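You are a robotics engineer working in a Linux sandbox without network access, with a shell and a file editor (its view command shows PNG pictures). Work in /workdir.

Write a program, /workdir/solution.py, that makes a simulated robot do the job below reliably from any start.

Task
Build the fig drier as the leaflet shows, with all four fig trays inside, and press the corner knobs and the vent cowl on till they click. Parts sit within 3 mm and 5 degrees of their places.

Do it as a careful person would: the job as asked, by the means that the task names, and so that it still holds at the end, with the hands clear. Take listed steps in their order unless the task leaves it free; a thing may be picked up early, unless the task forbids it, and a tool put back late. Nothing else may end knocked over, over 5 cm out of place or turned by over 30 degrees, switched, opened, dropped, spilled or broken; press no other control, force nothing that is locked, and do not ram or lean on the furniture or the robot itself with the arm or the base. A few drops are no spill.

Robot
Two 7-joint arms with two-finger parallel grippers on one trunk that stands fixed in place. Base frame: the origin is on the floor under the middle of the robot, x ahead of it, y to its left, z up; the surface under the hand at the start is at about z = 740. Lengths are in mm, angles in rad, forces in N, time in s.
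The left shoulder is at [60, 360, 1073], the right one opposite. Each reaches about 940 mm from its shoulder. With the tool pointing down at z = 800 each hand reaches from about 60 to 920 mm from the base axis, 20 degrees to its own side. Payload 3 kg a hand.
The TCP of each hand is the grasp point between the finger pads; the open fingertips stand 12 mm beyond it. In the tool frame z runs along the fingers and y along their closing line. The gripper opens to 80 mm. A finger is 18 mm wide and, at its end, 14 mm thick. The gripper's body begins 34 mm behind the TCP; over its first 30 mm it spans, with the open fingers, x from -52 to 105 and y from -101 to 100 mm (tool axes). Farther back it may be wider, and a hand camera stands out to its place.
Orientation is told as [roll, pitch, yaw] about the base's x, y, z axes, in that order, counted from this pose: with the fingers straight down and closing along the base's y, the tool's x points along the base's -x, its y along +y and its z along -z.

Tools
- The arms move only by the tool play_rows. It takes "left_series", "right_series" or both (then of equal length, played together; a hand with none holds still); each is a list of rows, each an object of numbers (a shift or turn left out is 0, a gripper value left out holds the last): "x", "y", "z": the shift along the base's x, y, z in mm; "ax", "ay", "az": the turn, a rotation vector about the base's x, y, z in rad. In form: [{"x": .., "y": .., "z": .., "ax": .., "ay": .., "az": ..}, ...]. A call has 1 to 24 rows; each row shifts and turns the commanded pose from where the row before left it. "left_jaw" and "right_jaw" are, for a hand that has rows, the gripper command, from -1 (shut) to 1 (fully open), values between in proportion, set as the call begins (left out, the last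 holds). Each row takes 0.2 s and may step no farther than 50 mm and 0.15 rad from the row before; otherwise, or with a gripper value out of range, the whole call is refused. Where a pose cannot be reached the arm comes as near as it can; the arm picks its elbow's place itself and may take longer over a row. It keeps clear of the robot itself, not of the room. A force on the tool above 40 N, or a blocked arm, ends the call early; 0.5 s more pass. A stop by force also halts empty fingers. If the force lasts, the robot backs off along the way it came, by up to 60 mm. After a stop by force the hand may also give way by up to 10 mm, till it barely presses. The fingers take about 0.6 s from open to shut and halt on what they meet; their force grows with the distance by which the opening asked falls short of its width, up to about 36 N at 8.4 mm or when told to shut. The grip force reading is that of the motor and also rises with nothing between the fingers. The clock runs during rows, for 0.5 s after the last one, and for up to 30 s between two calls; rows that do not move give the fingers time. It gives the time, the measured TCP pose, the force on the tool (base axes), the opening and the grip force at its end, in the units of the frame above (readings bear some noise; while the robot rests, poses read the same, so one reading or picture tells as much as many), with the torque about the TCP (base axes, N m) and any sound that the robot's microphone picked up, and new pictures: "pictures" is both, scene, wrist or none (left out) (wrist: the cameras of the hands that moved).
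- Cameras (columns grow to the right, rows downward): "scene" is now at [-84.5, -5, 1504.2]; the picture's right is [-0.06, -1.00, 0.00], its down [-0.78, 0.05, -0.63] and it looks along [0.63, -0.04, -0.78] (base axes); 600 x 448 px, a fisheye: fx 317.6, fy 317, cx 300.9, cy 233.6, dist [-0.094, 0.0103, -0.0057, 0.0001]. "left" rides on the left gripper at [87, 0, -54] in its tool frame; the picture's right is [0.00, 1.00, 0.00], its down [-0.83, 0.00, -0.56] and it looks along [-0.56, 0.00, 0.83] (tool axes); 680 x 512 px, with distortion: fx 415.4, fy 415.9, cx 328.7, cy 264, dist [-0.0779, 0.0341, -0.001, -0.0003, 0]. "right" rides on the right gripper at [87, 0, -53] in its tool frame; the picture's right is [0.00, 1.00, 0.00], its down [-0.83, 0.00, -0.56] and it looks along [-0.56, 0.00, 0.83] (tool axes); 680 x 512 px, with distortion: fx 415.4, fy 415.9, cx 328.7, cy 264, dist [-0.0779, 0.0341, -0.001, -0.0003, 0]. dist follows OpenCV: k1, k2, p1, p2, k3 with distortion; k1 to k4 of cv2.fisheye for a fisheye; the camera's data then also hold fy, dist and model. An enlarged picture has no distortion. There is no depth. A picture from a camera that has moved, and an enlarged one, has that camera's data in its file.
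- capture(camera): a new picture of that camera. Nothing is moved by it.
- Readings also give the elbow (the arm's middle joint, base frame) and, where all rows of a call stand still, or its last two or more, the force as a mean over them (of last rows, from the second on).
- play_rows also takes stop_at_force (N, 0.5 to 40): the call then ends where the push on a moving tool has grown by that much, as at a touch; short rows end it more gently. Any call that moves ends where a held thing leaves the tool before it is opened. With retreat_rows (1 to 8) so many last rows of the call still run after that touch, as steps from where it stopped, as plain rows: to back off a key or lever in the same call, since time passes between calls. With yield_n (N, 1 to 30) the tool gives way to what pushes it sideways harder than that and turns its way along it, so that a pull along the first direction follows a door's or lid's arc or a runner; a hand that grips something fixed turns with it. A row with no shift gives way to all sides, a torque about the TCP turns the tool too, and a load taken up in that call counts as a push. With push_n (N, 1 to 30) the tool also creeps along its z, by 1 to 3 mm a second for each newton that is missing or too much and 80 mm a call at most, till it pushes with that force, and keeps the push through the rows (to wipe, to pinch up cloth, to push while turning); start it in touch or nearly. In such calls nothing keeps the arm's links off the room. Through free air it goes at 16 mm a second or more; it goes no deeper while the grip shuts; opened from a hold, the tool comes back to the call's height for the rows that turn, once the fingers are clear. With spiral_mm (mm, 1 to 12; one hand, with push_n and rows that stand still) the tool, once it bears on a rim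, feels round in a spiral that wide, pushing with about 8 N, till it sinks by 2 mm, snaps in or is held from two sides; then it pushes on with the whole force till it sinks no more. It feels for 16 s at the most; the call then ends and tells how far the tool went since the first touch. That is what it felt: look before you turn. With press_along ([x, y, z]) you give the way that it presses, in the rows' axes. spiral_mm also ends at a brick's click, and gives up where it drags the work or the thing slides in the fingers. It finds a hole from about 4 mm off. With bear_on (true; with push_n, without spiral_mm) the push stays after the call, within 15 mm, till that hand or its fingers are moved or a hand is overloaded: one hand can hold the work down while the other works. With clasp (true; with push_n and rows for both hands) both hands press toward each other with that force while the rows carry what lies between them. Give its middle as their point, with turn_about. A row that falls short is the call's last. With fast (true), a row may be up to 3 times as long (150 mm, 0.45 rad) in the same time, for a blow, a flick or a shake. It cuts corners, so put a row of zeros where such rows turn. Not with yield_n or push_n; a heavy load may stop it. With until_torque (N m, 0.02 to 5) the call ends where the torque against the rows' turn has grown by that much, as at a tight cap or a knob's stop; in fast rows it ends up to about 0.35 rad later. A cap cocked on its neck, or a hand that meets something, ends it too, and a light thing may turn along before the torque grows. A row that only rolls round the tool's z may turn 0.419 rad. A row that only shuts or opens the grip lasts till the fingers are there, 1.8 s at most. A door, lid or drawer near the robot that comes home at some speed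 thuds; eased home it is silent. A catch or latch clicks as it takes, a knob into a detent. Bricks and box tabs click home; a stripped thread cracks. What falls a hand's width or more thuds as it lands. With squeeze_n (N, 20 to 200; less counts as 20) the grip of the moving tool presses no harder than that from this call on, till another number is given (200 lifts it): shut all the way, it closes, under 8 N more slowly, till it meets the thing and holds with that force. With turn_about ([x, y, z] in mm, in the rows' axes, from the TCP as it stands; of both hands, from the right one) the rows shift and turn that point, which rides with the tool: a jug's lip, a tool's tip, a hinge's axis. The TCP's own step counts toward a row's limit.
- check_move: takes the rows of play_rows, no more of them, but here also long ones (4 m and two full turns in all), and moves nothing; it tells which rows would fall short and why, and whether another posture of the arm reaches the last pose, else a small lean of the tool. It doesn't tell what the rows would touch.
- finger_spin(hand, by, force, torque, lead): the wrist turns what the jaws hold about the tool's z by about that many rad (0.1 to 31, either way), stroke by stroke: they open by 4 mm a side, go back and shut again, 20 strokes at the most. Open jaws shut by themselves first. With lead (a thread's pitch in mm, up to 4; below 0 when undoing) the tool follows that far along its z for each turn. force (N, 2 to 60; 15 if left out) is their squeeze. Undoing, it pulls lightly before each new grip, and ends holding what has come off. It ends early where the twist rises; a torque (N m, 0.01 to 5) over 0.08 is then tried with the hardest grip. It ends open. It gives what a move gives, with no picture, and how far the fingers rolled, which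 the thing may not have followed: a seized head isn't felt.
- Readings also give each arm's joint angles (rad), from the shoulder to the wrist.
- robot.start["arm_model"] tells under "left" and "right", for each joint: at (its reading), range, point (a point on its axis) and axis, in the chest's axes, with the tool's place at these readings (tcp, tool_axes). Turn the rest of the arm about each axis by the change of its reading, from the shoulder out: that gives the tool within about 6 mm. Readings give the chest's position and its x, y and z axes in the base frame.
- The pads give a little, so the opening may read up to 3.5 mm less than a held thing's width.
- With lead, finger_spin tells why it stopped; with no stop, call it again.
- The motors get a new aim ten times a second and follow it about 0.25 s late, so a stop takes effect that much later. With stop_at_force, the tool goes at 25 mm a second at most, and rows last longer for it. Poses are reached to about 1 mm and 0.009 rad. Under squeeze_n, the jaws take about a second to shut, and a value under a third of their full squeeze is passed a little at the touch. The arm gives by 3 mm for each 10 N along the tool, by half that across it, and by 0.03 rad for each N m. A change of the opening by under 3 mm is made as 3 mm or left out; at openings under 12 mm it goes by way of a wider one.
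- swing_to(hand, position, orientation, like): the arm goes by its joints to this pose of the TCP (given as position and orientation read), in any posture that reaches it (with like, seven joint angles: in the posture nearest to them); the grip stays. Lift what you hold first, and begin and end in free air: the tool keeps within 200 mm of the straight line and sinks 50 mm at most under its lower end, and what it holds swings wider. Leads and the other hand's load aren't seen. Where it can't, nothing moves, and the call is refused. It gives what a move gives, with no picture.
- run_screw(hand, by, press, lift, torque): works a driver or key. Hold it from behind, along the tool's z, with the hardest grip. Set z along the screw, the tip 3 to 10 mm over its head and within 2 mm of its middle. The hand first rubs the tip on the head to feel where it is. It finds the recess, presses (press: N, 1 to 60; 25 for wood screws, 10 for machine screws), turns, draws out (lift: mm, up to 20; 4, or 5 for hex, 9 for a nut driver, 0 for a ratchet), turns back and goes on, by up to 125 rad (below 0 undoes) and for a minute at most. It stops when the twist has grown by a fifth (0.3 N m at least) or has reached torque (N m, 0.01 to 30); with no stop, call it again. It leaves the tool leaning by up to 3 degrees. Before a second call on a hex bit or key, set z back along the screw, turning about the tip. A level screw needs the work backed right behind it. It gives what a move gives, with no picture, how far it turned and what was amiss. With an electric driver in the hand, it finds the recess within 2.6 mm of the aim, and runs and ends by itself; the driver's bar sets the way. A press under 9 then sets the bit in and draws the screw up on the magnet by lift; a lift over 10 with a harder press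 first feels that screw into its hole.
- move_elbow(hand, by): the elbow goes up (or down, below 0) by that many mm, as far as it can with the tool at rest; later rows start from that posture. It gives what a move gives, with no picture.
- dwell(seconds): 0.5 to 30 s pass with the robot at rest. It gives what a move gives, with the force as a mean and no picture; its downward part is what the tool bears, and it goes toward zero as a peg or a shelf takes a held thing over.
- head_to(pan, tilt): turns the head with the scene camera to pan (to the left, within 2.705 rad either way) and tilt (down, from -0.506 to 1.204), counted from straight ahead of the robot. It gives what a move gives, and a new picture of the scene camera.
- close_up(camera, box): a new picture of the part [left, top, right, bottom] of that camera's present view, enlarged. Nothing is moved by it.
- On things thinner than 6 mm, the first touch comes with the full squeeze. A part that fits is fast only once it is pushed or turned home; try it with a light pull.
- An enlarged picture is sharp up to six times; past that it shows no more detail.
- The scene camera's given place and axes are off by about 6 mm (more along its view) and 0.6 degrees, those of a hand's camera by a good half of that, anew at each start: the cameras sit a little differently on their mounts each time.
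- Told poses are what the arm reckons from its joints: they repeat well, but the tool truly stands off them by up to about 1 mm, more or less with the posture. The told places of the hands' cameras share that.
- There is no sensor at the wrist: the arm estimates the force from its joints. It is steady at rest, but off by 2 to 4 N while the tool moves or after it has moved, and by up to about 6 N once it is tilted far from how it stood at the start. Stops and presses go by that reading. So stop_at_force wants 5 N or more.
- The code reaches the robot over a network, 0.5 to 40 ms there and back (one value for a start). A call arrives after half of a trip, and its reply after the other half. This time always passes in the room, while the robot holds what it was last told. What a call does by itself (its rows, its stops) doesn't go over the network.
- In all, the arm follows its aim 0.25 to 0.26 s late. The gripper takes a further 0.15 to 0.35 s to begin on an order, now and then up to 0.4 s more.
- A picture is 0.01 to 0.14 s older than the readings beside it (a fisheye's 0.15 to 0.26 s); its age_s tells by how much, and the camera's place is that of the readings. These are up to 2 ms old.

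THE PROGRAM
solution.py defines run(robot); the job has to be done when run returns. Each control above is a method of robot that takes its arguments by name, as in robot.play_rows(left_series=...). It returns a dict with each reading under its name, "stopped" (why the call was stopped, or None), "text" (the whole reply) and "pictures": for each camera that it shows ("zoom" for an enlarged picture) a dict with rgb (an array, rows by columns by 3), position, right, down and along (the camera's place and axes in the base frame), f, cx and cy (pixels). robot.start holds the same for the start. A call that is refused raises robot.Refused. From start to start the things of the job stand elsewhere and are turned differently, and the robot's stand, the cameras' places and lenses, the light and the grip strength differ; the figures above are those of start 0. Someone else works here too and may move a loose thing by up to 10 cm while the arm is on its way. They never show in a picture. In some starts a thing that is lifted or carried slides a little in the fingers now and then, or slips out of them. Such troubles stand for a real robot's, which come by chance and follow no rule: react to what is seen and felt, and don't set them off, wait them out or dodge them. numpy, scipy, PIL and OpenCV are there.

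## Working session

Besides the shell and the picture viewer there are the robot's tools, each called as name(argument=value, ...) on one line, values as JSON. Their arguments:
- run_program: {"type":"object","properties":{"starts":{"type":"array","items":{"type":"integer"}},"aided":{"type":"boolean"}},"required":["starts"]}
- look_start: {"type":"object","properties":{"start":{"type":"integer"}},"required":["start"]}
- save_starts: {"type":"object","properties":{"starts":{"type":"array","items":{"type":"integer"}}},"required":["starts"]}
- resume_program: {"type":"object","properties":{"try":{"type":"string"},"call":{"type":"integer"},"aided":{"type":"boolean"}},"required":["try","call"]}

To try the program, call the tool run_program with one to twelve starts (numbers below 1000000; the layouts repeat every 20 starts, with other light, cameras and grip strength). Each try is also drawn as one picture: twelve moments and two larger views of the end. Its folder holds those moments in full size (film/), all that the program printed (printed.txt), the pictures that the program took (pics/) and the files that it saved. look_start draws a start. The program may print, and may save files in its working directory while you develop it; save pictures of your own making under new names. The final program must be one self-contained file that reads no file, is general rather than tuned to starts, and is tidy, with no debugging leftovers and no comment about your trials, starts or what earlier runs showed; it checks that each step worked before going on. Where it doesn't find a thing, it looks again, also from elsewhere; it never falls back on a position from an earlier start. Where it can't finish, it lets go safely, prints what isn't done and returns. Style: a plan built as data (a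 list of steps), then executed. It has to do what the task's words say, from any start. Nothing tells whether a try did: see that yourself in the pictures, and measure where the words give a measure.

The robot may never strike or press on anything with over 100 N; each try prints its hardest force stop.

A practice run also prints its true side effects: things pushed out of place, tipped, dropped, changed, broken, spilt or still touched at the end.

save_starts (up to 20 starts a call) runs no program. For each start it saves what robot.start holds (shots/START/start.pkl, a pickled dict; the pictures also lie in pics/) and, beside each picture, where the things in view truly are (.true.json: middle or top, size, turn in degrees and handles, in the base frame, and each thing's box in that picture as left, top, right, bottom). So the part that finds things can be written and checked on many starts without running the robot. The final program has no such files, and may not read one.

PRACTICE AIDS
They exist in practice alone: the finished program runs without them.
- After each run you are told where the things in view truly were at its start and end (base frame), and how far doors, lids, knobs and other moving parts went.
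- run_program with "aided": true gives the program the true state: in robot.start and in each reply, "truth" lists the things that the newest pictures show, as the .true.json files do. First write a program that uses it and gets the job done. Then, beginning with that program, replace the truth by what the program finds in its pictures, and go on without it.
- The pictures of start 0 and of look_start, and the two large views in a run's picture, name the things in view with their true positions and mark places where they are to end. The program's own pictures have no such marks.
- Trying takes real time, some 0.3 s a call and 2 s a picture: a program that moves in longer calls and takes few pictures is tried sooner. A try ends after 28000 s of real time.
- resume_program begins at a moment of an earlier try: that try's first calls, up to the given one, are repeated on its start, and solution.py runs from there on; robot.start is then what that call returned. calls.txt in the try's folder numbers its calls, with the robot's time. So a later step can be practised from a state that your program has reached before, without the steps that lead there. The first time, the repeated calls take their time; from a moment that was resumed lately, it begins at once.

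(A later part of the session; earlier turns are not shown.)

```bash
cd /workdir && ls && wc -l src/*.py
```

```text
dev
pics
runs
shots
solution.py
src
src_v1
src_v2
src_v3
start0
   103 src/10_geometry.py
   164 src/20_shapes.py
   194 src/30_vision.py
   207 src/40_finding.py
   174 src/50_kinds.py
   198 src/60_arm.py
   120 src/70_bench.py
   286 src/72_scout.py
   220 src/75_handler.py
   401 src/80_builder.py
    45 src/90_plan.py
  2112 total
```

```bash
cd /workdir && cat src/72_scout.py
```

```text
# ---------------------------------------------------------------- looking

# How far off a pose may be, along and about its own axes.
ON_A_PLANE = (6.0, 6.0, 0.7, 0.002, 0.002, 0.06)
IN_THE_RACK = (3.0, 3.0, 1.0, 0.005, 0.02, 0.02)
LOOSELY_SEATED = (3.0, 3.0, 3.0, 0.02, 0.02, 0.02)
MOVED = (60.0, 60.0, 0.7, 0.002, 0.002, 0.2)
ANYHOW = (8.0, 8.0, 8.0, 0.12, 0.12, 0.12)
DRIER_PLAY = (3.0, 3.0, 0.7, 0.003, 0.003, 0.02)
BETWEEN_THE_ARMS = (1.2, 1.2, 1.2, 0.002, 0.002, 0.003)


class Scout(Bench):
    """Finds the parts and measures them."""

    def __init__(self, robot):
        super().__init__(robot)
        self.head_error = IDENTITY

    # Looking over the table

    def head_views(self):
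        self.park()
        lens = View(self.robot.head_to(pan=0.0, tilt=0.8)["pictures"]["scene"], self.head_error)
        boxes = [lens.box_around(around(at(AREA[:, 0].mean(), y, self.table_z), 230, 60)) for y in (440, 0, -440)]
        return [View(self.robot.close_up(camera="scene", box=box)["pictures"]["zoom"], self.head_error)
                for box in boxes]

    @staticmethod
    def is_taken(kind, pose, others):
        """Whether a part of this kind could not stand there for the others."""
        core = moved(pose, circle(0.2 * kind.spacing, 0.0))
        return any(other.kind.shape.gap(moved(inverse(other.pose), core)) < 0 for other in others)

    def candidates(self, views, kind, low, high, others, blockers=()):
        """The places at which the views show a part of this kind on the table, the likeliest first."""
        shape, found = FULL_RACK if kind is RACKS else kind.shape, []
        for guess, alike in search(views, kind, np.maximum(low, AREA[0]), np.minimum(high, AREA[1]), self.table_z):
            if not self.is_taken(kind, guess, others):
                starts = [(0, shift, 0, 0, 0, 0) for shift in (-20, -10, 0, 10, 20)] if kind is RACKS else (None,)
                pose, agreement = fit(views, shape, guess, ON_A_PLANE, blockers, starts=starts)
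                if agreement > kind.least_agreement:
                    found.append((upright(pose), alike * agreement))
        return [pose for pose, merit in sorted(found, key=lambda entry: -entry[1]) if merit > kind.least_merit]

    def enter(self, views, kinds):
        """Notes the parts in the views that are still missing; a small one only if a close look bears it out."""
        for kind in kinds:
            missing = len(self.all_of(kind)) < kind.count
            for pose in self.candidates(views, kind, *AREA, self.parts) if missing else ():
                if len(self.all_of(kind)) < kind.count and not self.is_taken(kind, pose, self.parts):
                    if kind is BASES and pose[1, 1] < pose[0, 1]:
                        pose = pose @ at(yaw=math.pi)  # its front is the opening that faces the left arm
                    self.parts.append(part := Part(kind, pose))
                    if kind.round and not self.visit(self.nearer_arm(part), part):
                        self.parts.remove(part)
                    if kind is RACKS:
                        self.parts += [Part(FRAMES, pose @ seat, part, seat) for seat in FRAMES_IN_RACK]
                        self.parts += [Part(SCREENS, pose @ seat, part, seat) for seat in SCREENS_IN_RACK]

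    def survey(self, views, needed):
        """Finds the parts in the head's views, and with the hands' cameras those needed that do not show there."""
        self.parts = []
        self.enter(views, needed)
        for arm, y, yaw in ((self.right, -440, 0), (self.right, -200, 0), (self.right, -560, 0.8),
                            (self.left, 0, -0.5), (self.left, 230, 0), (self.left, 480, 0)):
            for x in (700, 500):
                if any(len(self.all_of(kind)) < kind.count for kind in needed):
                    self.travel(arm, at(x, y, 1040, yaw))
                    self.enter([arm.look(around(at(x + 100, y, self.table_z), 400))], needed)
        for kind in needed:
            if not self.all_of(kind):
                raise Setback(f"no {kind.name} was found")
            self.parts += [Part(kind, self.all_of(kind)[0].pose, lost=True) for _ in range(kind.count - len(self.all_of(kind)))]

    def free_area(self, views):
        """The corners of the piece of the table on which things can be set down."""
        pose, agreement = fit(views, TABLE, at(AREA[0, 0] + 5, 0, self.table_z), (10, 100, 0.7, 0.002, 0.002, 0.003),
                              starts=[(0, y, 0, 0, 0, 0) for y in range(-160, 161, 10)])
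        corners = moved(pose, [(8, 635, 0), (8, -635, 0)]) if agreement > 1.4 * CLEAR_SIGHT else np.zeros((0, 3))
        points = np.vstack([self.obstacles(), corners])[:, :2]
        return np.array([points.min(0), np.minimum(points.max(0), AREA[1])])

    # Looking at one part

    def blockers(self, part, pose):
        return [(other.kind.shape, other.pose) for other in self.standing(part)
                if apart(other.pose, pose) < 420 and not other.lost]

    def sight(self, arm, part):
        """Measures a part at its last place; returns whether it is still there."""
        kind = part.kind
        spread = ON_A_PLANE if self.is_on_table(part) else IN_THE_RACK if part.holder else LOOSELY_SEATED
        view = arm.look(surroundings(kind.shape, part.pose, 15))
        pose, agreement = fit([view], kind.shape, part.pose, spread, self.blockers(part, part.pose))
        least = CLEAR_SIGHT * (0.6 if part.stray and not self.is_on_table(part) else 1.0)
        there = agreement > least and misfit_of(pose, part.pose)[0] < 7
        if there:
            part.note(pose)
        return there

    def visit(self, arm, part, yaw=0.0):
        """Looks for a part from high up, where it is seen even if it has been moved; returns whether it was."""
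        kind, spot = part.kind, part.pose[:2, 3]
        if part.holder:
            self.travel(arm, self.overhead(arm, arm.looking_at(moved(part.holder.pose, 90 * UP), 400, yaw)))
            self.locate(arm, part.holder)
            return True
        self.travel(arm, self.overhead(arm, at(*part.pose[:3, 3], yaw) @ at(x=-60)))
        view = arm.look(around(part.pose, np.linalg.norm(kind.shape.bounds[1, :2]) + 120, kind.top[2]))
        others = [other for other in self.standing(part) if apart(other.pose, part.pose) > kind.spacing / 2]
        poses = self.candidates([view], kind, spot - 125, spot + 125, others, self.blockers(part, part.pose))
        if poses:
            part.note(poses[0] if kind.count == 1 else min(poses, key=lambda pose: apart(pose, part.pose)))
        part.lost = not poses
        return bool(poses)

    def locate(self, arm, holder):
        """Measures the rack or the drier as a whole, even if it has been moved."""
        shape, guess = self.assembly(holder), holder.pose
        view = arm.look(surroundings(shape, guess, 90))
        fits = [fit([view], shape, pose, ON_A_PLANE) for pose in (RACKS.spun(guess) if holder.kind is RACKS else [guess])]
        pose, agreement = best_of(*fits, scan([view], shape, guess, MOVED, count=40000))
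        if agreement < 0.7 * CLEAR_SIGHT:
            raise Setback(f"the {holder.kind.name} is not where it was")
        self.put_at(holder, pose)

    def sight_load(self, arm, cameras, play):
        """Measures how the part lies in the hand."""
        shape = arm.load.kind.shape
        sights = [(camera.look(surroundings(shape, arm.held(), 15)), shape, ()) for camera in cameras]
        step, traces = adjust(sights, lambda step: [arm.pose @ motion(step) @ arm.lie] * len(sights), play)
        if agreement_of(traces) > 0.7 * CLEAR_SIGHT:
            arm.lie = motion(step) @ arm.lie

    def measure(self, arm, part):
        """Measures the drier and a part at it together, with both hands' cameras; returns the part's pose on the base."""
        watcher, kind, shape = arm.mate, part.kind, self.assembly(self.base)
        guess = arm.held() if part is arm.load else part.pose
        pivot, play = (arm.pose, kind.play) if part is arm.load else (guess, LOOSELY_SEATED)
        near = arm.look(surroundings(kind.shape, guess, 30))
        far = watcher.look(np.vstack([surroundings(shape, self.base.pose, 0), surroundings(kind.shape, guess, 0)]))

        def place(unknowns):
            base = self.base.pose
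            drier, pose = base @ motion(unknowns[:6]), pivot @ motion(unknowns[6:12]) @ inverse(pivot) @ guess
            skew = base @ motion(unknowns[12:]) @ inverse(base)
            return drier, pose, skew @ drier, skew @ pose

        def attempt(start):
            drier, pose = place(start)[:2]
            sights = [(view, *seen) for view in (near, far)
                      for seen in ((shape, [(kind.shape, pose)]), (kind.shape, [(shape, drier)]))]
            unknowns, traces = adjust(sights, place, (*DRIER_PLAY, *play, *BETWEEN_THE_ARMS), start=start)
            return agreement_of(traces[1::2]), agreement_of(traces[::2]), unknowns

        seen, drier_seen, unknowns = attempt(np.zeros(18))
        if drier_seen < 1.25 * CLEAR_SIGHT:
            on_base = inverse(self.base.pose) @ guess
            self.locate(watcher, self.base)
            if part is not arm.load:
                pivot = guess = self.base.pose @ on_base
            seen, drier_seen, unknowns = attempt(np.zeros(18))
        for spread in (np.divide(ANYHOW, 2), ANYHOW):
            if seen < 1.5 * kind.clear_sight:
                slid = scan([near, far], kind.shape, guess, spread, [(shape, place(unknowns)[0])])[0]
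                other = attempt(np.r_[unknowns[:6], step_of(inverse(pivot) @ slid @ inverse(guess) @ pivot), unknowns[12:]])
                seen, drier_seen, unknowns = other if other[0] > seen + 0.04 else (seen, drier_seen, unknowns)
        if seen < kind.clear_sight or drier_seen < 0.7 * CLEAR_SIGHT:
            part.lost = part is not arm.load
            raise Setback(f"the {kind.name} is not seen at the drier")
        drier, pose, skewed, _ = place(unknowns)
        watcher.posture_error = inverse(far.told @ watcher.mount_error) @ drier @ inverse(skewed) @ far.pose
        self.put_at(self.base, drier)
        part.pose = pose
        if part is arm.load:
            arm.lie = inverse(arm.pose) @ pose
        return inverse(drier) @ pose

    # Looking for a part that is lost

    def views_around(self, point, radius):
        """Pictures of what lies about a point, from all the sides that the hands can get to."""
        views, yaws = [], [2.8, 1.9, 0.95, 0.0, -0.95, -1.9, -2.8]
        for yaw in yaws if self.right.pose[1, 3] > -self.left.pose[1, 3] else yaws[::-1]:
            poses = {arm: self.overhead(arm, arm.looking_at(point, 380, yaw, -0.2)) for arm in self.arms}
            arm = max(self.arms, key=lambda arm: arm.reaches(poses[arm], -30) * (arm.slack(poses[arm]) + 30))
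            if arm.reaches(poses[arm], -30):
                arm.set_jaws(80)
                self.travel(arm, poses[arm])
                views.append(arm.look(ball(radius, 0.0) + point))
        return views

    def inspect(self, part, guess):
        """Looks closely at a place; returns whether the part lies there, about as guessed or turned over."""
        kind, before = part.kind, part.pose
        views = self.views_around(moved(guess, kind.middle), np.linalg.norm(kind.shape.bounds[1] - kind.middle) + 25)
        pose, agreement, blockers = guess, 0.0, self.blockers(part, guess)
        for _ in range(2):
            pose, agreement = best_of((pose, agreement), *(scan(views, kind.shape, start, ANYHOW, blockers)
                                                           for start in kind.flipped(pose)))
        if agreement < CLEAR_SIGHT or any(np.linalg.norm(moved(pose, kind.middle) - moved(place, kind.middle)) < 12
                                          for shape, place in blockers if shape is kind.shape):
            return False
        if kind is SCREENS:  # it is alike either way up, and topples over the edge that it lands on
            pose = min(pose, pose @ at(z=SCREEN_HEIGHT) @ rolled(math.pi),
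                       key=lambda pose: apart(pose, before) + pose[2, 3])
        part.note(pose)
        part.holder, part.lost, part.stray, part.doubts = None, False, True, 0
        return True

    def recover(self, part):
        """Finds a lost part, near its last place or else anywhere on the table."""
        last = moved(part.pose, part.kind.middle)[:2]
        elsewhere = [np.array([AREA[:, 0].mean(), y]) for y in (-520, -180, 180, 520)]
        for spot in (last, *sorted(elsewhere, key=lambda spot: np.linalg.norm(spot - last))):
            views = self.views_around(np.r_[spot, self.table_z + 50], 260)
            low, high = np.maximum(spot - 260, AREA[0] - 60), np.minimum(spot + 260, AREA[1] + 60)
            hunt = Hunt(views, self.blockers(part, at(*spot)), part.kind,
                        np.r_[low, self.table_z - CELL], np.r_[high, self.table_z + 310])
            if any(self.inspect(part, guess) for guess in hunt.guesses()):
                return self.park()
        raise Setback(f"a {part.kind.name} is nowhere to be seen")

    def find(self, kind):
        """The parts of a kind that wait to be built in, after looking for all that is lost."""
        for part in self.standing():
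            if part.lost:
                self.recover(part)
        return [part for part in self.standing() if part.kind is kind and part.holder is not self.base]

    # Finding how the cameras truly sit

    def calibrate_hand(self, arm, part):
        """Finds how the hand's camera truly sits, from one part seen from several sides."""
        shape, guess, seen = part.kind.shape, part.pose, []
        for yaw, pitch in ((0, 0), (-1.2, 0), (0, 0.4), (1.57, 0), (2.3, 0.2), (3.0, 0)):
            arm.go(arm.looking_at(guess[:3, 3], 305, -arm.side * yaw, pitch))
            view = arm.look(moved(guess, 1.3 * shape.points))
            pose, _ = fit([view], shape, guess, (10, 10, 3, 0.001, 0.001, 0.03), reaches=(12, 8, 6, 4, 3, 2),
                          starts=[(x, y, 0, 0, 0, 0) for x in (-9, 0, 9) for y in (-9, 0, 9)])
            pose, agreement = fit([view], shape, pose, (5, 5, 5, 0.02, 0.02, 0.02), reaches=(2, *FINE))
            if agreement < part.kind.least_agreement:
                raise Setback(f"the {part.kind.name} was lost from sight")
            seen.append((view.told, inverse(view.pose) @ pose))

        def misfit(unknowns):
            back = inverse(guess @ at(*unknowns[6:]))
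            errors = [step_of(back @ told @ motion(unknowns[:6]) @ local) for told, local in seen]
            return np.r_[(errors / np.array([0.3, 0.3, 0.4, 0.002, 0.002, 0.002])).ravel(),
                         unknowns[:3] / 3, unknowns[3:6] / 0.005]

        result = least_squares(misfit, np.zeros(10), x_scale=[1, 1, 1, 0.01, 0.01, 0.01, 1, 1, 1, 0.01], loss="soft_l1")
        if np.abs(result.fun.reshape(-1, 6)[:, :3]).max() > 8:
            raise Setback(f"the views of the {part.kind.name} do not agree")
        arm.mount_error = motion(result.x[:6])
        part.pose = guess @ at(*result.x[6:])

    def calibrate_head(self, views, known):
        """Finds how the head's camera truly sits, from parts that the hands have measured."""
        pairs = []
        for part in known:
            spot = part.pose[:2, 3]
            for pose in self.candidates(views, part.kind, spot - 40, spot + 40, [])[:1]:
                turn = yaw_of(part.pose) - yaw_of(pose)
                corners = [(x, y, 10) for x, y in both(70, 60)]
                pairs.append((moved(pose @ at(yaw=turn - wrapped(turn, math.pi)), corners), moved(part.pose, corners)))
        if not pairs:
            raise Setback("the head's camera does not show what the hands saw")
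        seen, true = (np.vstack(points) for points in zip(*pairs))
        view = views[1]
        told = view.told

        def rays(camera, points):
            local = moved(inverse(camera), points)
            return local / np.linalg.norm(local, axis=1, keepdims=True)

        def misfit(step):
            camera = told @ motion(step)
            return np.r_[1000 * (rays(camera, true) - rays(view.pose, seen)).ravel(), step[:3] / 6, step[3:] / 0.01]

        step = least_squares(misfit, np.zeros(6), x_scale=[1, 1, 1, 0.001, 0.001, 0.001]).x
        self.head_error = motion(step)
        return [View(view.picture, self.head_error) for view in views]
```

```bash
cd /workdir && cat src/75_handler.py
```

```text
# ---------------------------------------------------------------- taking, passing and putting down


@dataclass(eq=False)
class Hold:
    """A way for an arm to take a part where it lies."""
    arm: Arm
    part: Part
    pose: np.ndarray  # the part's, spun to suit the grip
    grip: Grip

    @cached_property
    def hand(self):
        return self.pose @ self.grip.pose


@lru_cache(maxsize=None)
def landing(kind, grip):
    """A part's pose as it meets the table: upright, or a round one as nearly so as the hand's body allows."""
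    if grip.rough is not None:
        return grip.rough
    for lean in sorted(0.08 * np.arange(-40, 41), key=abs) if kind.round else ():
        pose = raised(pitched(lean), -kind.shape.lowest(pitched(lean)))
        if hand_shape(grip.opening).lowest(pose @ grip.pose) > 1.0:
            return pose
    return IDENTITY


class Handler(Scout):
    """Moves the parts about."""

    def __init__(self, robot):
        super().__init__(robot)
        self.misses = []  # hand poses in which the fingers did not get their part
        self.known_area = AREA

    @staticmethod
    def holds(arm, part, place, grips):
        """The ways in which an arm reaches a part that lies in this place."""
        found = (Hold(arm, part, pose, grip) for pose in part.kind.spun(place) for grip in grips)
        return [hold for hold in found if arm.reaches(hold.hand)]

    def cost(self, hold):
        missed = sum((misfit_of(hold.hand, pose) < (10, 0.5)).all() for pose in self.misses)
        behind = moved(hold.hand, [(0, 101, 34), (0, -101, 34), (-105, 0, 36)])[:, 0].max() - AREA[1, 0]
        return hold.arm.strain(hold.hand) + hold.grip.cost + 150 * missed + 5 * max(behind, 0.0)

    def rough_holds(self, arm, part):
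        """Ways to get hold of a round part just to move it, however it lies and however tight its place."""
        points, middle = part.points(), moved(part.pose, part.kind.middle)
        foot, outward = points[:, 2].min(), arm.easy_yaw(part.pose) + arm.side * ROLL_MIDDLE
        attitudes = [at(yaw=outward) @ pitched(-lean) @ at(yaw=yaw - outward)
                     for lean in (0.0, 0.1, 0.15, 0.2, 0.25, 0.3) for yaw in turns(36)]
        attitudes += [at(yaw=yaw) @ pitched(lean) for lean in (0.3, -0.3, 0.5, -0.5, 0.7, -0.7) for yaw in turns(36)]
        for attitude, aside in itertools.product(attitudes, (0, 4, -4)):
            hand = at(*middle) @ attitude @ at(x=aside)
            width = np.ptp(points @ hand[:3, 1])
            opening = round(width) + 10
            rise = max(3.0 + abs(aside), foot + 2 - hand_shape(opening).lowest(hand))
            if rise < FINGERTIP - 2 and arm.reaches(hand := backed(hand, rise)):
                grip = Grip(inverse(part.pose) @ hand, width, opening, cost=10 * (width + rise) + 200 * tilt_of(hand),
                            rough=at(*-part.pose[:2, 3], -foot) @ part.pose)
                yield Hold(arm, part, part.pose, grip)

    def all_holds(self, part):
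        holds = [hold for arm in self.arms for hold in self.holds(arm, part, part.pose, part.kind.grips)]
        holds += [hold for arm in self.arms if part.kind.round for hold in self.rough_holds(arm, part)]
        return sorted(holds, key=self.cost)

    def is_open(self, hold, margin=3.0):
        return (self.is_clear(hold.arm, hold.hand, hold.grip.opening, self.obstacles(hold.part), margin)
                and hold.arm.can_turn_to(hold.hand))

    def open_holds(self, holds):
        """The first few holds that are open, those ahead that leave the hand room to spare."""
        for margin in (3.0, 1.0):
            found = list(itertools.islice((hold for hold in holds if self.is_open(hold, margin)), 8))
            if found:
                break
        return sorted(found, key=lambda hold: not self.is_open(hold, 7.0))

    def close_on(self, arm, part, grip):
        """From just before a part, looks at it once more, goes in and shuts the fingers on it."""
        if not self.sight(arm, part):
            trouble = f"the {part.kind.name} is not where it was"
        else:
            goal = part.pose @ grip.pose
            arm.settle(backed(goal, 26))
            touched = arm.feel(-goal[:3, 2] * (26 + 3 * grip.pinch), 8, stride=2 if grip.pinch else 4)
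            trouble = f"the fingers met something beside the {part.kind.name}"
            if not touched or (inverse(goal) @ arm.pose)[2, 3] < 2 + grip.pinch:
                if touched and grip.pinch:
                    arm.go(backed(arm.pose, -1.5))
                arm.set_jaws(0)
                if abs(arm.opening - grip.width) < (4 if grip.rough is None else 10):
                    arm.load, arm.grip, arm.lie = part, grip, inverse(grip.pose)
                    part.holder, part.doubts = None, 0
                    return
                trouble = f"the fingers missed the {part.kind.name}"
                arm.set_jaws(grip.opening)
            self.misses.append(goal)
        arm.go(backed(arm.pose, 45), stride=15)
        part.doubts += 1
        part.lost = part is not arm.mate.load and (part.stray or part.doubts > 1)
        raise Setback(trouble)

    def pick(self, hold):
        """Picks a part up unless it turns out to have been moved; returns whether it did."""
        arm, part = hold.arm, hold.part
        part.pose = hold.pose
        if part.holder or self.is_on_table(part) and not part.stray:
            arm.set_jaws(80)
            if not self.visit(arm, part, yaw_of(hold.hand)) or (misfit_of(part.pose, hold.pose) > (12, 0.15)).any():
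                return False
        arm.set_jaws(hold.grip.opening)
        self.travel(arm, backed(part.pose @ hold.grip.pose, 35))
        self.close_on(arm, part, hold.grip)
        if part.kind is TRAYS and self.building:
            on_base = moved(inverse(self.base.pose), part.points())
            if BASE.gap(on_base) < -10 and on_base[:, 1].mean() > 30:  # it sticks out of the drier
                arm.go(at(*self.base.pose[:3, :3] @ (0, 110 - on_base[:, 1].min(), 3)) @ arm.pose, stride=8)
        arm.lift(30)
        if hold.grip.pinch:
            self.sight_load(arm, [arm], ANYHOW)
        return True

    def put_down(self, arm, pose):
        self.travel(arm, raised(pose, 25) @ inverse(arm.lie))
        self.sight_load(arm, [arm], arm.load.kind.play)
        arm.settle(raised(pose, 20) @ inverse(arm.lie))
        arm.feel((0, 0, -22), 6, stride=2)
        part = arm.let_go()
        part.lost, part.stray = tilt_of(pose) > 0.1, False
        part.pose = part.pose if part.lost else upright(part.pose, pose[2, 3])
        arm.go(backed(arm.pose, 35), stride=10)

    def free_spots(self, part, keep_off):
        """Places on the table for a part, the nearest first, that keep clear of these poses of the base."""
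        kind, (low, high) = part.kind, self.known_area
        others, points = self.standing(part), self.obstacles(part)
        spots = [at(x, y, self.table_z, yaw) for x in np.arange(low[0], high[0], 15) for y in np.arange(low[1], high[1], 15)
                 for yaw in ((0.0,) if kind.round else (0.0, QUARTER))]
        room = kind.room + 10
        if kind.round and tilt_of(part.pose) > 0.1:  # it may roll, and the hand may have to take it from any side
            low, room = low + (40, 0), 125
        for spot in sorted(spots, key=lambda spot: apart(spot, part.pose)):
            outline = moved(spot, kind.shape.points[::3])
            if ((outline[:, :2] > low) & (outline[:, :2] < high)).all() \
                    and all(BASE.gap(moved(inverse(pose), outline)) > room for pose in keep_off) \
                    and not self.is_taken(kind, spot, others) \
                    and kind.shape.gap(moved(inverse(spot), points)) > (35 if kind.round else 15):
                yield spot

    def landing_at(self, spot, arm, part, grip):
        """A pose at the spot in which the arm can set down a part that it holds by this grip, if there is one."""
        poses = [pose @ landing(part.kind, grip) for pose in part.kind.spun(spot)]
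        for pose in sorted(poses, key=lambda pose: arm.strain(pose @ grip.pose)):
            if arm.reaches(pose @ grip.pose, 15) and self.is_open(Hold(arm, part, pose, grip)):
                return pose
        return None

    def shift(self, part, spots):
        """Sets a part down, as upright as can be, at the first of the spots to which an arm can carry it."""
        holds = self.open_holds(sorted(self.all_holds(part), key=lambda hold: tilt_of(landing(part.kind, hold.grip))
                                       + 4 * (hold.grip.rough is not None)))
        for spot, hold in ((spot, hold) for spot in (spots if holds else ()) for hold in holds):
            pose = self.landing_at(spot, hold.arm, part, hold.grip)
            if pose is not None:
                if self.pick(hold):
                    self.put_down(hold.arm, pose)
                return True
        return False

    def put_back(self, arm):
        """Sets down what the hand holds: in its place in the rack, or on the table."""
        part = arm.load
        if part.kind.marks:
            poses = (self.landing_at(spot, arm, part, arm.grip) for spot in self.free_spots(part, [self.base.pose]))
        else:
            poses = (pose for pose in part.kind.spun(self.all_of(RACKS)[0].pose @ part.seat)
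                     if arm.reaches(pose @ arm.grip.pose, 0))
        flat = at(*arm.held()[:2, 3], self.table_z) @ at(*-arm.held()[:3, 3]) @ arm.held()
        flat = raised(flat, self.headroom([(part.kind.shape, flat)], BERTH) - BERTH)
        self.put_down(arm, next((pose for pose in poses if pose is not None), flat))

    def meetings(self, giver, kind, held, grip):
        """Poses in the air, the best first, in which a part that is held so can be taken by the other hand."""
        hand, ups = hand_shape(80), [held[:3, 2], grip.pose[:3, 2]][::giver.side]
        if abs(ups[0] @ ups[1]) > 0.5 or hand.escape(grip.pose, grip.pose[:3, 2], moved(held, hand.skin), 20):
            return []
        turn = Rotation.align_vectors([(0, 1, 1), (0, -1, 1)], ups)[0].as_rotvec()
        found = []
        for y, yaw in itertools.product((0, 130, -130, 260, -260), (0, 0.35, -0.35)):
            pose = at(620, y, self.table_z + 200, yaw) @ motion([0, 0, 0, *turn]) @ at(*-kind.middle)
            hands = ((giver, held), (giver.mate, grip.pose))
            if all(arm.reaches(pose @ place, 40) for arm, place in hands):
                pose = raised(pose, -200)
                rise = self.headroom([(kind.shape, pose)] + [(hand, pose @ place) for _, place in hands], LOAD_HEIGHT)
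                found.append((rise + sum(arm.strain(pose @ place) for arm, place in hands), raised(pose, rise + 15)))
        return [pose for _, pose in sorted(found, key=lambda entry: entry[0])]

    def hand_over(self, giver, grip, pose):
        """Passes the held part to the other hand, which takes it by this grip."""
        taker, part = giver.mate, giver.load
        self.withdraw(taker, taker.rest)
        self.cross(giver, pose @ inverse(giver.lie))
        taker.set_jaws(80)
        self.cross(taker, backed(giver.held() @ grip.pose, 110))
        for play in (ANYHOW, LOOSELY_SEATED):
            self.sight_load(giver, self.arms, play)
            part.pose, part.stray = giver.held(), True
            taker.go(backed(part.pose @ grip.pose, 35), stride=20)
        taker.set_jaws(grip.opening)
        self.close_on(taker, part, grip)
        giver.let_go()
        giver.go(backed(giver.pose, 110), stride=15)
        self.withdraw(giver, giver.rest)
        self.sight_load(taker, [taker], part.kind.play)
```

```bash
cd /workdir && cat src/80_builder.py
```

```text
# ---------------------------------------------------------------- the job

NUDGES = [(0.0, 0.0), (0.0, 0.0), (0.8, 0.0), (-0.8, 0.0), (0.0, 0.8), (0.0, -0.8)]
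HINDRANCES = {KNOBS: 250, COWLS: 250, TRAYS: 250, ROOFS: 800}  # what it is worth, in mm of way, to leave them be


class Builder(Handler):
    """Builds the drier."""

    def __init__(self, robot):
        super().__init__(robot)
        self.measured = []

    # Getting ready

    def look_round(self):
        self.survey(self.head_views(), (ROOFS, BASES, RACKS, TRAYS))

    def calibrate(self, hand, kind):
        arm = getattr(self, hand)
        part = max(self.find(kind), key=lambda part: arm.slack(part.pose))
        if not self.visit(arm, part):
            raise Setback(f"the {kind.name} is not where it was")
        self.calibrate_hand(arm, part)
        self.measured.append(part)

    def take_stock(self):
        self.table_z = float(np.mean([part.pose[2, 3] for part in self.measured]))
        views = self.calibrate_head(self.head_views(), self.measured)
        self.survey(views, ON_TABLE)
        self.known_area = self.free_area(views)

    # Getting a part into a hand that can bring it to its seat

    def placings(self, arm, kind, seat, grip, spare=6.0, base=None):
        """The poses on the base, each with its way in, by which the arm can seat a part that it holds by this grip."""
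        if not grip.seats or kind is TRAYS and arm is self.right:
            return
        base = self.base.pose if base is None else base
        found = [(pose, entry) for pose in ([seat] if kind is TRAYS else kind.spun(seat)) for entry in kind.entries
                 if all(arm.reaches(base @ pose @ shift @ grip.pose, spare) for shift in (entry[0], entry[-1], kind.last))]
        for pose, entry in sorted(found, key=lambda placing: arm.strain(base @ placing[0] @ placing[1][0] @ grip.pose)):
            if tilt_of(grip.pose) < 0.05 or self.is_clear(arm, base @ pose @ grip.pose, grip.opening, self.obstacles()):
                yield pose, entry

    def best_hold(self, kind, places, seat):
        """The hold, if any, by which one of some parts goes straight from its place to the seat."""
        options = []
        for arm, grip in itertools.product(self.arms, kind.grips):
            for pose, _ in itertools.islice(self.placings(arm, kind, seat, grip), 1):
                strain = arm.strain(self.base.pose @ pose @ grip.pose)
                options += [(strain + self.cost(hold) + 0.05 * apart(place, self.base.pose), hold)
                            for part, place in places.items() for hold in self.holds(arm, part, place, [grip])]
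        return next(iter(self.open_holds([hold for _, hold in sorted(options, key=lambda option: option[0])])), None)

    def routes(self, giver, kind, held, seat, passes):
        """Hand-overs (grip, pose) that bring a part to a hand that can seat it, at once or by a further one."""
        for grip in (grip for grip in kind.grips if not grip.pinch and grip.cost <= 100):
            if any(self.placings(giver.mate, kind, seat, grip)) if passes == 1 else not grip.seats:
                poses = self.meetings(giver, kind, held, grip)
                if poses and (passes == 1 or any(self.routes(giver.mate, kind, grip.pose, seat, 1))):
                    yield from ((grip, pose) for pose in poses[:4])

    def pass_on(self, arm, seat):
        """Hands the held part over toward a hand that can seat it; returns whether there was a way."""
        self.withdraw(arm.mate, arm.mate.rest)
        for passes in (1, 2):
            for grip, pose in self.routes(arm, arm.load.kind, inverse(arm.lie), seat, passes):
                if arm.can_turn_to(pose @ inverse(arm.lie)) and arm.mate.can_turn_to(pose @ grip.pose):
                    self.hand_over(arm, grip, pose)
                    return True
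        return False

    def bring_nearer(self, part, seat):
        """Moves a part on toward a pose from which it can go to the seat; returns whether there was a way."""
        kind = part.kind
        if kind.marks:
            return self.shift(part, (spot for spot in self.free_spots(part, [self.base.pose])
                                     if self.best_hold(kind, {part: spot}, seat)))
        for hold in self.all_holds(part):
            if self.is_open(hold) and any(any(self.routes(hold.arm, kind, hold.grip.pose, seat, passes)) for passes in (1, 2)):
                self.pick(hold)
                return True
        return False

    def fetch(self, kind, seat):
        """Picks up a part for the seat or brings one nearer. One that has strayed goes first."""
        for stray in (True, False):
            parts = [part for part in self.find(kind) if part.stray == stray]
            hold = parts and self.best_hold(kind, {part: part.pose for part in parts}, seat)
            if hold:
                self.pick(hold)
            if hold or any(self.bring_nearer(part, seat) for part in parts):
                return
        raise Setback(f"no {kind.name} can be reached")

    def take(self, kind, seat):
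        """Returns an arm that holds a part for this seat."""
        for _ in range(10):
            arm = self.left if self.left.load else self.right
            if not arm.load:
                self.fetch(kind, seat)
            elif any(self.placings(arm, kind, seat, arm.grip, 2)):
                return arm
            elif kind.marks or not self.pass_on(arm, seat):
                self.put_back(arm)
        raise Setback(f"no {kind.name} could be taken")

    # The base

    def is_workable(self, base, spare):
        """Whether the arms reach all that they have to build on a base in this pose."""
        jobs = [(FRAMES, NEAR_SEAT), (FRAMES, FAR_SEAT), (SCREENS, BACK_SEAT), (SCREENS, FRONT_SEAT),
                (TRAYS, TRAY_SEATS[0]), (TRAYS, TRAY_SEATS[-1]), (ROOFS, ROOF_SEAT)]
        return all(any(any(self.placings(self.left if kind is TRAYS else self.right, kind, seat, grip, spare, base))
                       for grip in kind.grips[:2]) for kind, seat in jobs)

    def track(self, *stops):
        """The base's poses on its way through these stops."""
        return [at(*(share * (end - start)[:3, 3])) @ start
                for start, end in zip((self.base.pose, *stops), stops) for share in np.linspace(0, 1, 9)]

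    def in_the_way(self, stops, spare):
        backs = [inverse(pose) for pose in self.track(*stops)]
        found = []
        for part in self.standing(self.base):
            if part.holder is not self.base and any(apart(part.pose, stop) < 300 for stop in (self.base.pose, *stops)):
                points = moved(part.pose, part.kind.shape.points[::4])
                gaps = [BASE.gap(moved(back, points)) for back in backs]
                if min(gaps) < min(spare, gaps[0] - 1) or gaps[-1] < part.kind.room + spare - 8:
                    found.append(part)
        return found

    def choose_site(self):
        """The stops on the base's way to the handiest place to build at, and the parts that have to make way."""
        base, options = self.base.pose, []
        edge = self.known_area[0, 0] + base[0, 3] - self.base.points()[:, 0].min()
        for x, y in itertools.product(np.arange(edge - 20, 760, 10), base[1, 3] + np.arange(-120, 121, 10)):
            site = at(x, y, base[2, 3], yaw_of(base))
            beyond = sum(self.right.slack(site @ raised(seat, 30)) < 15 for seat in KNOB_SEATS)
            cost = apart(site, base) + 5 * max(0.0, edge - x) + 50 * beyond
            options += [(cost, [site]), (cost + 60, [at(base[0, 3] - x) @ site, site])]
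        best = (math.inf, None, [])
        for cost, stops in sorted(options, key=lambda option: option[0]):
            if cost < best[0] and self.is_workable(stops[-1], 22):
                hindrances = self.in_the_way(stops, 12)
                cost += sum(HINDRANCES.get(part.kind, math.inf) for part in hindrances)
                if cost < best[0]:
                    best = (cost, stops, hindrances)
        if best[1] is None:
            raise Setback("there is no room to build the drier")
        return best[1:]

    def is_handy(self, part, place, site):
        """Whether a part in this place can be picked up to be built in, even with the whole drier at the site."""
        points = np.vstack([moved(site, WHOLE_DRIER.skin), self.all_of(RACKS)[0].points()])
        return any(self.is_clear(arm, hold.hand, grip.opening, points, 5.0)
                   for arm in ([self.left] if part.kind is TRAYS else self.arms) for grip in part.kind.grips if grip.seats
                   for hold in self.holds(arm, part, place, [grip]))

    def move_aside(self, part, track):
        return self.shift(part, (spot for spot in self.free_spots(part, track) if self.is_handy(part, spot, track[-1])))

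    def make_room(self, track):
        """Moves one of the trays farther out, toward the table's left corners; returns whether there was a way."""
        def remoteness(pose):
            return pose[1, 3] + abs(pose[0, 3] - self.known_area[:, 0].mean())

        for tray in sorted(self.find(TRAYS), key=lambda tray: -remoteness(tray.pose)):
            spots = [spot for spot in self.free_spots(tray, track) if remoteness(spot) > remoteness(tray.pose) + 25]
            if self.shift(tray, (spot for spot in sorted(spots, key=remoteness, reverse=True)
                                 if self.is_handy(tray, spot, track[-1]))):
                return True
        return False

    def gather(self, *stops):
        """Brings out, while they can be reached, the parts that the drier would hide at the end of these stops."""
        self.empty_hands()
        track = self.track(*stops) or [self.base.pose]
        for part in (*self.find(TRAYS), *self.find(KNOBS), *self.find(COWLS)):
            for _ in range(2):
                if self.is_handy(part, part.pose, track[-1]) or part.lost or not self.move_aside(part, track):
                    break

    def clear_site(self, landmark=None):
        """Looks at the base, or at a part on it, and moves away what is in its way; returns the stops on that way."""
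        self.empty_hands()
        for _ in range(10):
            base, = self.find(BASES)
            if self.visit(self.nearer_arm(base), landmark or base):
                stops, hindrances = self.choose_site()
                if not hindrances:
                    self.gather(*stops)
                    self.building = True
                    return stops
                track = self.track(*stops)
                if not (any(self.move_aside(part, track) for part in hindrances) or self.make_room(track)):
                    raise Setback(f"there is no room for the {hindrances[0].kind.name}")
        raise Setback("the way for the base cannot be cleared")

    def draw_base(self, frame, stop):
        """Takes hold of a side frame that is pegged into the base and slides the base to the stop by it."""
        way = (stop - self.base.pose)[:3, 3]
        heading = way / np.linalg.norm(way)
        holds = [hold for hold in self.all_holds(frame) if hold.grip.seats and hold.arm.reaches(at(*way) @ hold.hand)]
        holds.sort(key=lambda hold: self.cost(hold) + 10 * hold.hand[:3, 3] @ heading)
        hold = next(filter(self.is_open, holds), None)  # at its trailing end, or else it would tip out of the holes
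        if hold is None:
            raise Setback("the base cannot be reached")
        arm = hold.arm
        arm.set_jaws(hold.grip.opening)
        self.travel(arm, backed(hold.hand, 35))
        self.close_on(arm, frame, hold.grip)
        start = arm.pose
        braced = start @ rolled(0.14 * np.cross(heading, UP) @ start[:3, 0])  # this keeps the frame upright
        try:
            arm.move(at(*way / 4) @ braced, at(*way) @ braced, stride=5, stop_at_force=15)
            arm.go(at(*(arm.pose - start)[:3, 3]) @ start)
            arm.let_go()
        finally:
            self.put_at(self.base, at(*(arm.pose - start)[:2, 3]) @ self.base.pose)
        arm.lift(35)
        self.locate(arm.mate, self.base)
        frame.pose = self.base.pose @ frame.seat
        self.measure(arm, frame)

    def site_base(self, seat):
        """Draws the base, by the side frame in this seat, to where the arms reach all of the drier."""
        for count in range(6):
            frame = self.build_in(FRAMES, seat, Builder.stand_in)
            stops = self.clear_site(frame)
            if apart(stops[-1], self.base.pose) < (30 if count else 5) and self.is_workable(self.base.pose, 12) \
                    and not self.in_the_way([self.base.pose], 4):
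                return
            self.draw_base(frame, stops[0])
        raise Setback("the base is not within reach")

    # Putting a part in

    def line_up(self, arm, seat):
        """Brings the held part before its seat and measures both; returns its pose on the base and its way in."""
        kind = arm.load.kind
        for _ in range(5):
            pose, entry = next(self.placings(arm, kind, seat, arm.grip, 2), (None, None))
            if pose is None:
                raise Setback(f"the {kind.name} cannot be brought to its place")
            start = pose @ at(*entry[0][:3, 3]) @ kind.hover
            goal = self.base.pose @ start @ inverse(arm.lie)
            self.travel(arm, goal if apart(arm.pose, goal) < 30 else self.overhead(arm, goal))
            offset = (self.measure(arm, arm.load) - start)[:3, 3]
            if np.linalg.norm(offset[:2]) < 8 and offset[2] < 40:
                return pose, entry
        raise Setback(f"the {kind.name} cannot be lined up")

    def engage(self, arm, seat):
        """Brings the held part some way into its seat; returns the pose on the base that it is to have."""
        for nudge in NUDGES:
            pose, entry = self.line_up(arm, seat)
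            way = [self.base.pose @ at(*nudge) @ pose @ shift @ inverse(arm.lie) for shift in entry]
            arm.settle(way[0], arm.lie[:3, 3])
            arm.move(*way[1:], start=way[0], stride=3.0 if arm.load.kind is TRAYS else 1.5, stop_at_force=10)
            error = step_of(inverse(pose @ entry[-1]) @ self.measure(arm, arm.load))
            if np.linalg.norm(error[:2]) < 4 and error[2] < 2.5 and np.linalg.norm(error[3:5]) < 0.04:
                return pose
            back = self.shift_to(arm, pose @ entry[0] @ at(y=22)) if arm.load.kind is TRAYS else (0, 0, 15)
            arm.go(at(*back) @ arm.pose, stride=8)
            self.locate(arm.mate, self.base)
        raise Setback(f"the {arm.load.kind.name} does not go in")

    def shift_to(self, arm, pose):
        """The shift that takes the held part to a pose on the base."""
        return (self.base.pose @ pose - arm.held())[:3, 3]

    def stand_in(self, arm, seat):
        """Lowers a side frame, a screen or the roof into its seat and lets go."""
        part, pose = arm.load, self.engage(arm, seat)
        for _ in range(4):
            if part.kind is SCREENS:
                arm.settle(raised(self.base.pose @ pose, -self.shift_to(arm, pose)[2]) @ inverse(arm.lie))
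            above_trays = self.base.pose[2, 3] + TRAY_SEATS[-1][2, 3] + TRAY_HEIGHT + FINGERTIP + 3
            depth = self.shift_to(arm, pose)[2] - 1.0
            if seat is FRONT_SEAT:
                depth = max(depth, above_trays - arm.pose[2, 3])
            if not arm.feel((0, 0, depth), 10, stride=4):
                break
            self.measure(arm, part)
            if self.lacks(part, seat) < 5:
                break
        else:
            arm.go(self.overhead(arm, arm.pose), stride=10)
            raise Setback(f"the {part.kind.name} jams")
        arm.let_go().pose = self.base.pose @ pose
        arm.lift(30)
        self.measure(arm, part)

    def slide_in(self, arm, seat):
        """Slides a tray in on its runners as far as the hand goes and lets go."""
        self.engage(arm, seat)
        if arm.feel(self.shift_to(arm, raised(seat @ TRAYS.last, 4)), 8, stride=5):
            if np.linalg.norm(self.shift_to(arm, seat @ TRAYS.last)) > 8:
                arm.go(at(*self.shift_to(arm, seat @ TRAYS.entries[0][0] @ at(y=22))) @ arm.pose, stride=10)
                raise Setback("the tray catches on the frames")
        arm.feel((0, 0, self.shift_to(arm, seat)[2]), 6, stride=1.5)
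        part = arm.let_go()
        part.pose = self.base.pose @ seat @ at(y=(inverse(self.base.pose) @ part.pose)[1, 3])
        arm.lift(18)
        arm.go(self.behind_tray(seat, self.lacks(part, seat) + 8, 18), stride=20)

    def set_on(self, arm, seat):
        """Sets a knob on its peg or the cowl in its collar and lets go."""
        arm.clicked = False
        pose = self.engage(arm, seat)
        arm.feel((0, 0, self.shift_to(arm, pose)[2] + 1.0), 6, stride=1.5)
        part = arm.let_go()
        part.pose, part.clicked = self.base.pose @ raised(pose, 2), arm.clicked
        arm.go(backed(arm.pose, 30), stride=10)

    # Bringing it home

    def seating(self, part, seat):
        """Of the poses on the base in which a part fills the seat, the one nearest to its own."""
        return min(part.kind.spun(seat), key=lambda pose: misfit_of(self.base.pose @ pose, part.pose)[1])

    def lacks(self, part, seat):
        """How far a part still has to go into the seat; without end if it is not on its way in."""
        kind, on_base, pose = part.kind, inverse(self.base.pose) @ part.pose, self.seating(part, seat)
        x, y, z = moved(on_base, kind.top) - moved(pose, kind.top)
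        across, along, most = (z, y, 60) if kind is TRAYS else (y, z, 12)
        straight = tilt_of(on_base) < 0.15 if kind.round else misfit_of(on_base, pose)[1] < 0.08
        return along if straight and math.hypot(x, across) < 4 and -4 < along < most else math.inf

    def behind_tray(self, seat, distance, height=0.0):
        """The left hand's pose with the back of an open finger at a tray that stands out this far."""
        poses = [self.base.pose @ seat @ at(0, distance + TRAY_DEPTH / 2 + FINGER_BACK, TRAY_HEIGHT + height, yaw)
                 for yaw in (0, math.pi)]
        return min(poses, key=lambda pose: abs(self.left.roll(pose)))

    def push_tray(self, part, seat, beyond):
        """Pushes a tray that lies on its runners to the middle, or a little beyond."""
        arm, out = self.left, self.lacks(part, seat)
        self.travel(arm, self.behind_tray(seat, out + 8, 18))
        arm.set_jaws(80)
        arm.settle(self.behind_tray(seat, out + 6))
        arm.feel((self.behind_tray(seat, -beyond) - arm.pose)[:3, 3], 8, stride=4)
        reached = (arm.pose - self.behind_tray(seat, 0))[:3, 3] @ self.base.pose[:3, 1]
        arm.go(self.behind_tray(seat, reached + 5), self.behind_tray(seat, reached + 5, 60), stride=15)
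        part.pose = self.base.pose @ seat @ at(y=max(reached, 0.0))
        self.measure(arm, part)

    def press_on(self, part):
        """Presses the shut fingertips on the top of a part: firmly where it is to click."""
        top, points = moved(part.pose, part.kind.top), self.obstacles(part)
        options = [(arm, at(*top, yaw_of(arm.pose) + turn) @ pitched(lean) @ at(-7 * np.sign(lean), 0, FINGERTIP + 4))
                   for arm in self.arms for turn in turns(12) for lean in (0, 0.15, -0.15, 0.3, -0.3)]
        for arm, pose in sorted(options, key=lambda option: 200 * tilt_of(option[1])
                                + misfit_of(option[1], option[0].pose) @ (1, 50)):
            if arm.reaches(raised(pose, 15), 3) and self.is_clear(arm, pose, 0, points):
                break
        else:
            raise Setback(f"the {part.kind.name} cannot be reached")
        self.travel(arm, raised(pose, 12))
        arm.set_jaws(0)
        arm.settle(raised(pose, 6))
        arm.feel((0, 0, -25), 6, stride=2)
        arm.lift(arm.press(28 if part.kind.round else 8) + 25)
        part.clicked = part.kind.round and arm.clicked
        if not part.clicked:
            arm.set_jaws(80)
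            self.measure(arm, part)

    def build_in(self, kind, seat, put_in):
        """Puts a part in its seat, unless it is there already, brings it home and returns it."""
        self.find(kind)
        part = next((part for part in self.standing() if part.kind is kind and not part.doubts
                     and self.lacks(part, seat) < math.inf), None)
        if part is None:
            arm = self.take(kind, seat)
            part = arm.load
            put_in(self, arm, seat)
        for count in range(4):
            lack = self.lacks(part, seat)
            if part.clicked or ((count > 1 and lack < 0.8) if kind.round else lack < 1.7):
                part.holder, part.seat = self.base, self.seating(part, seat)
                part.pose = self.base.pose @ part.seat
                return part
            if lack == math.inf:
                break
            self.push_tray(part, seat, 0.3 + 1.2 * count) if kind is TRAYS else self.press_on(part)
        part.stray, part.doubts = True, 1
        raise Setback(f"the {kind.name} does not sit in its place")

    def empty_hands(self):
        for arm in self.arms:
            if arm.load:
                self.put_back(arm)

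    def finish(self):
        self.empty_hands()
        self.park()
```

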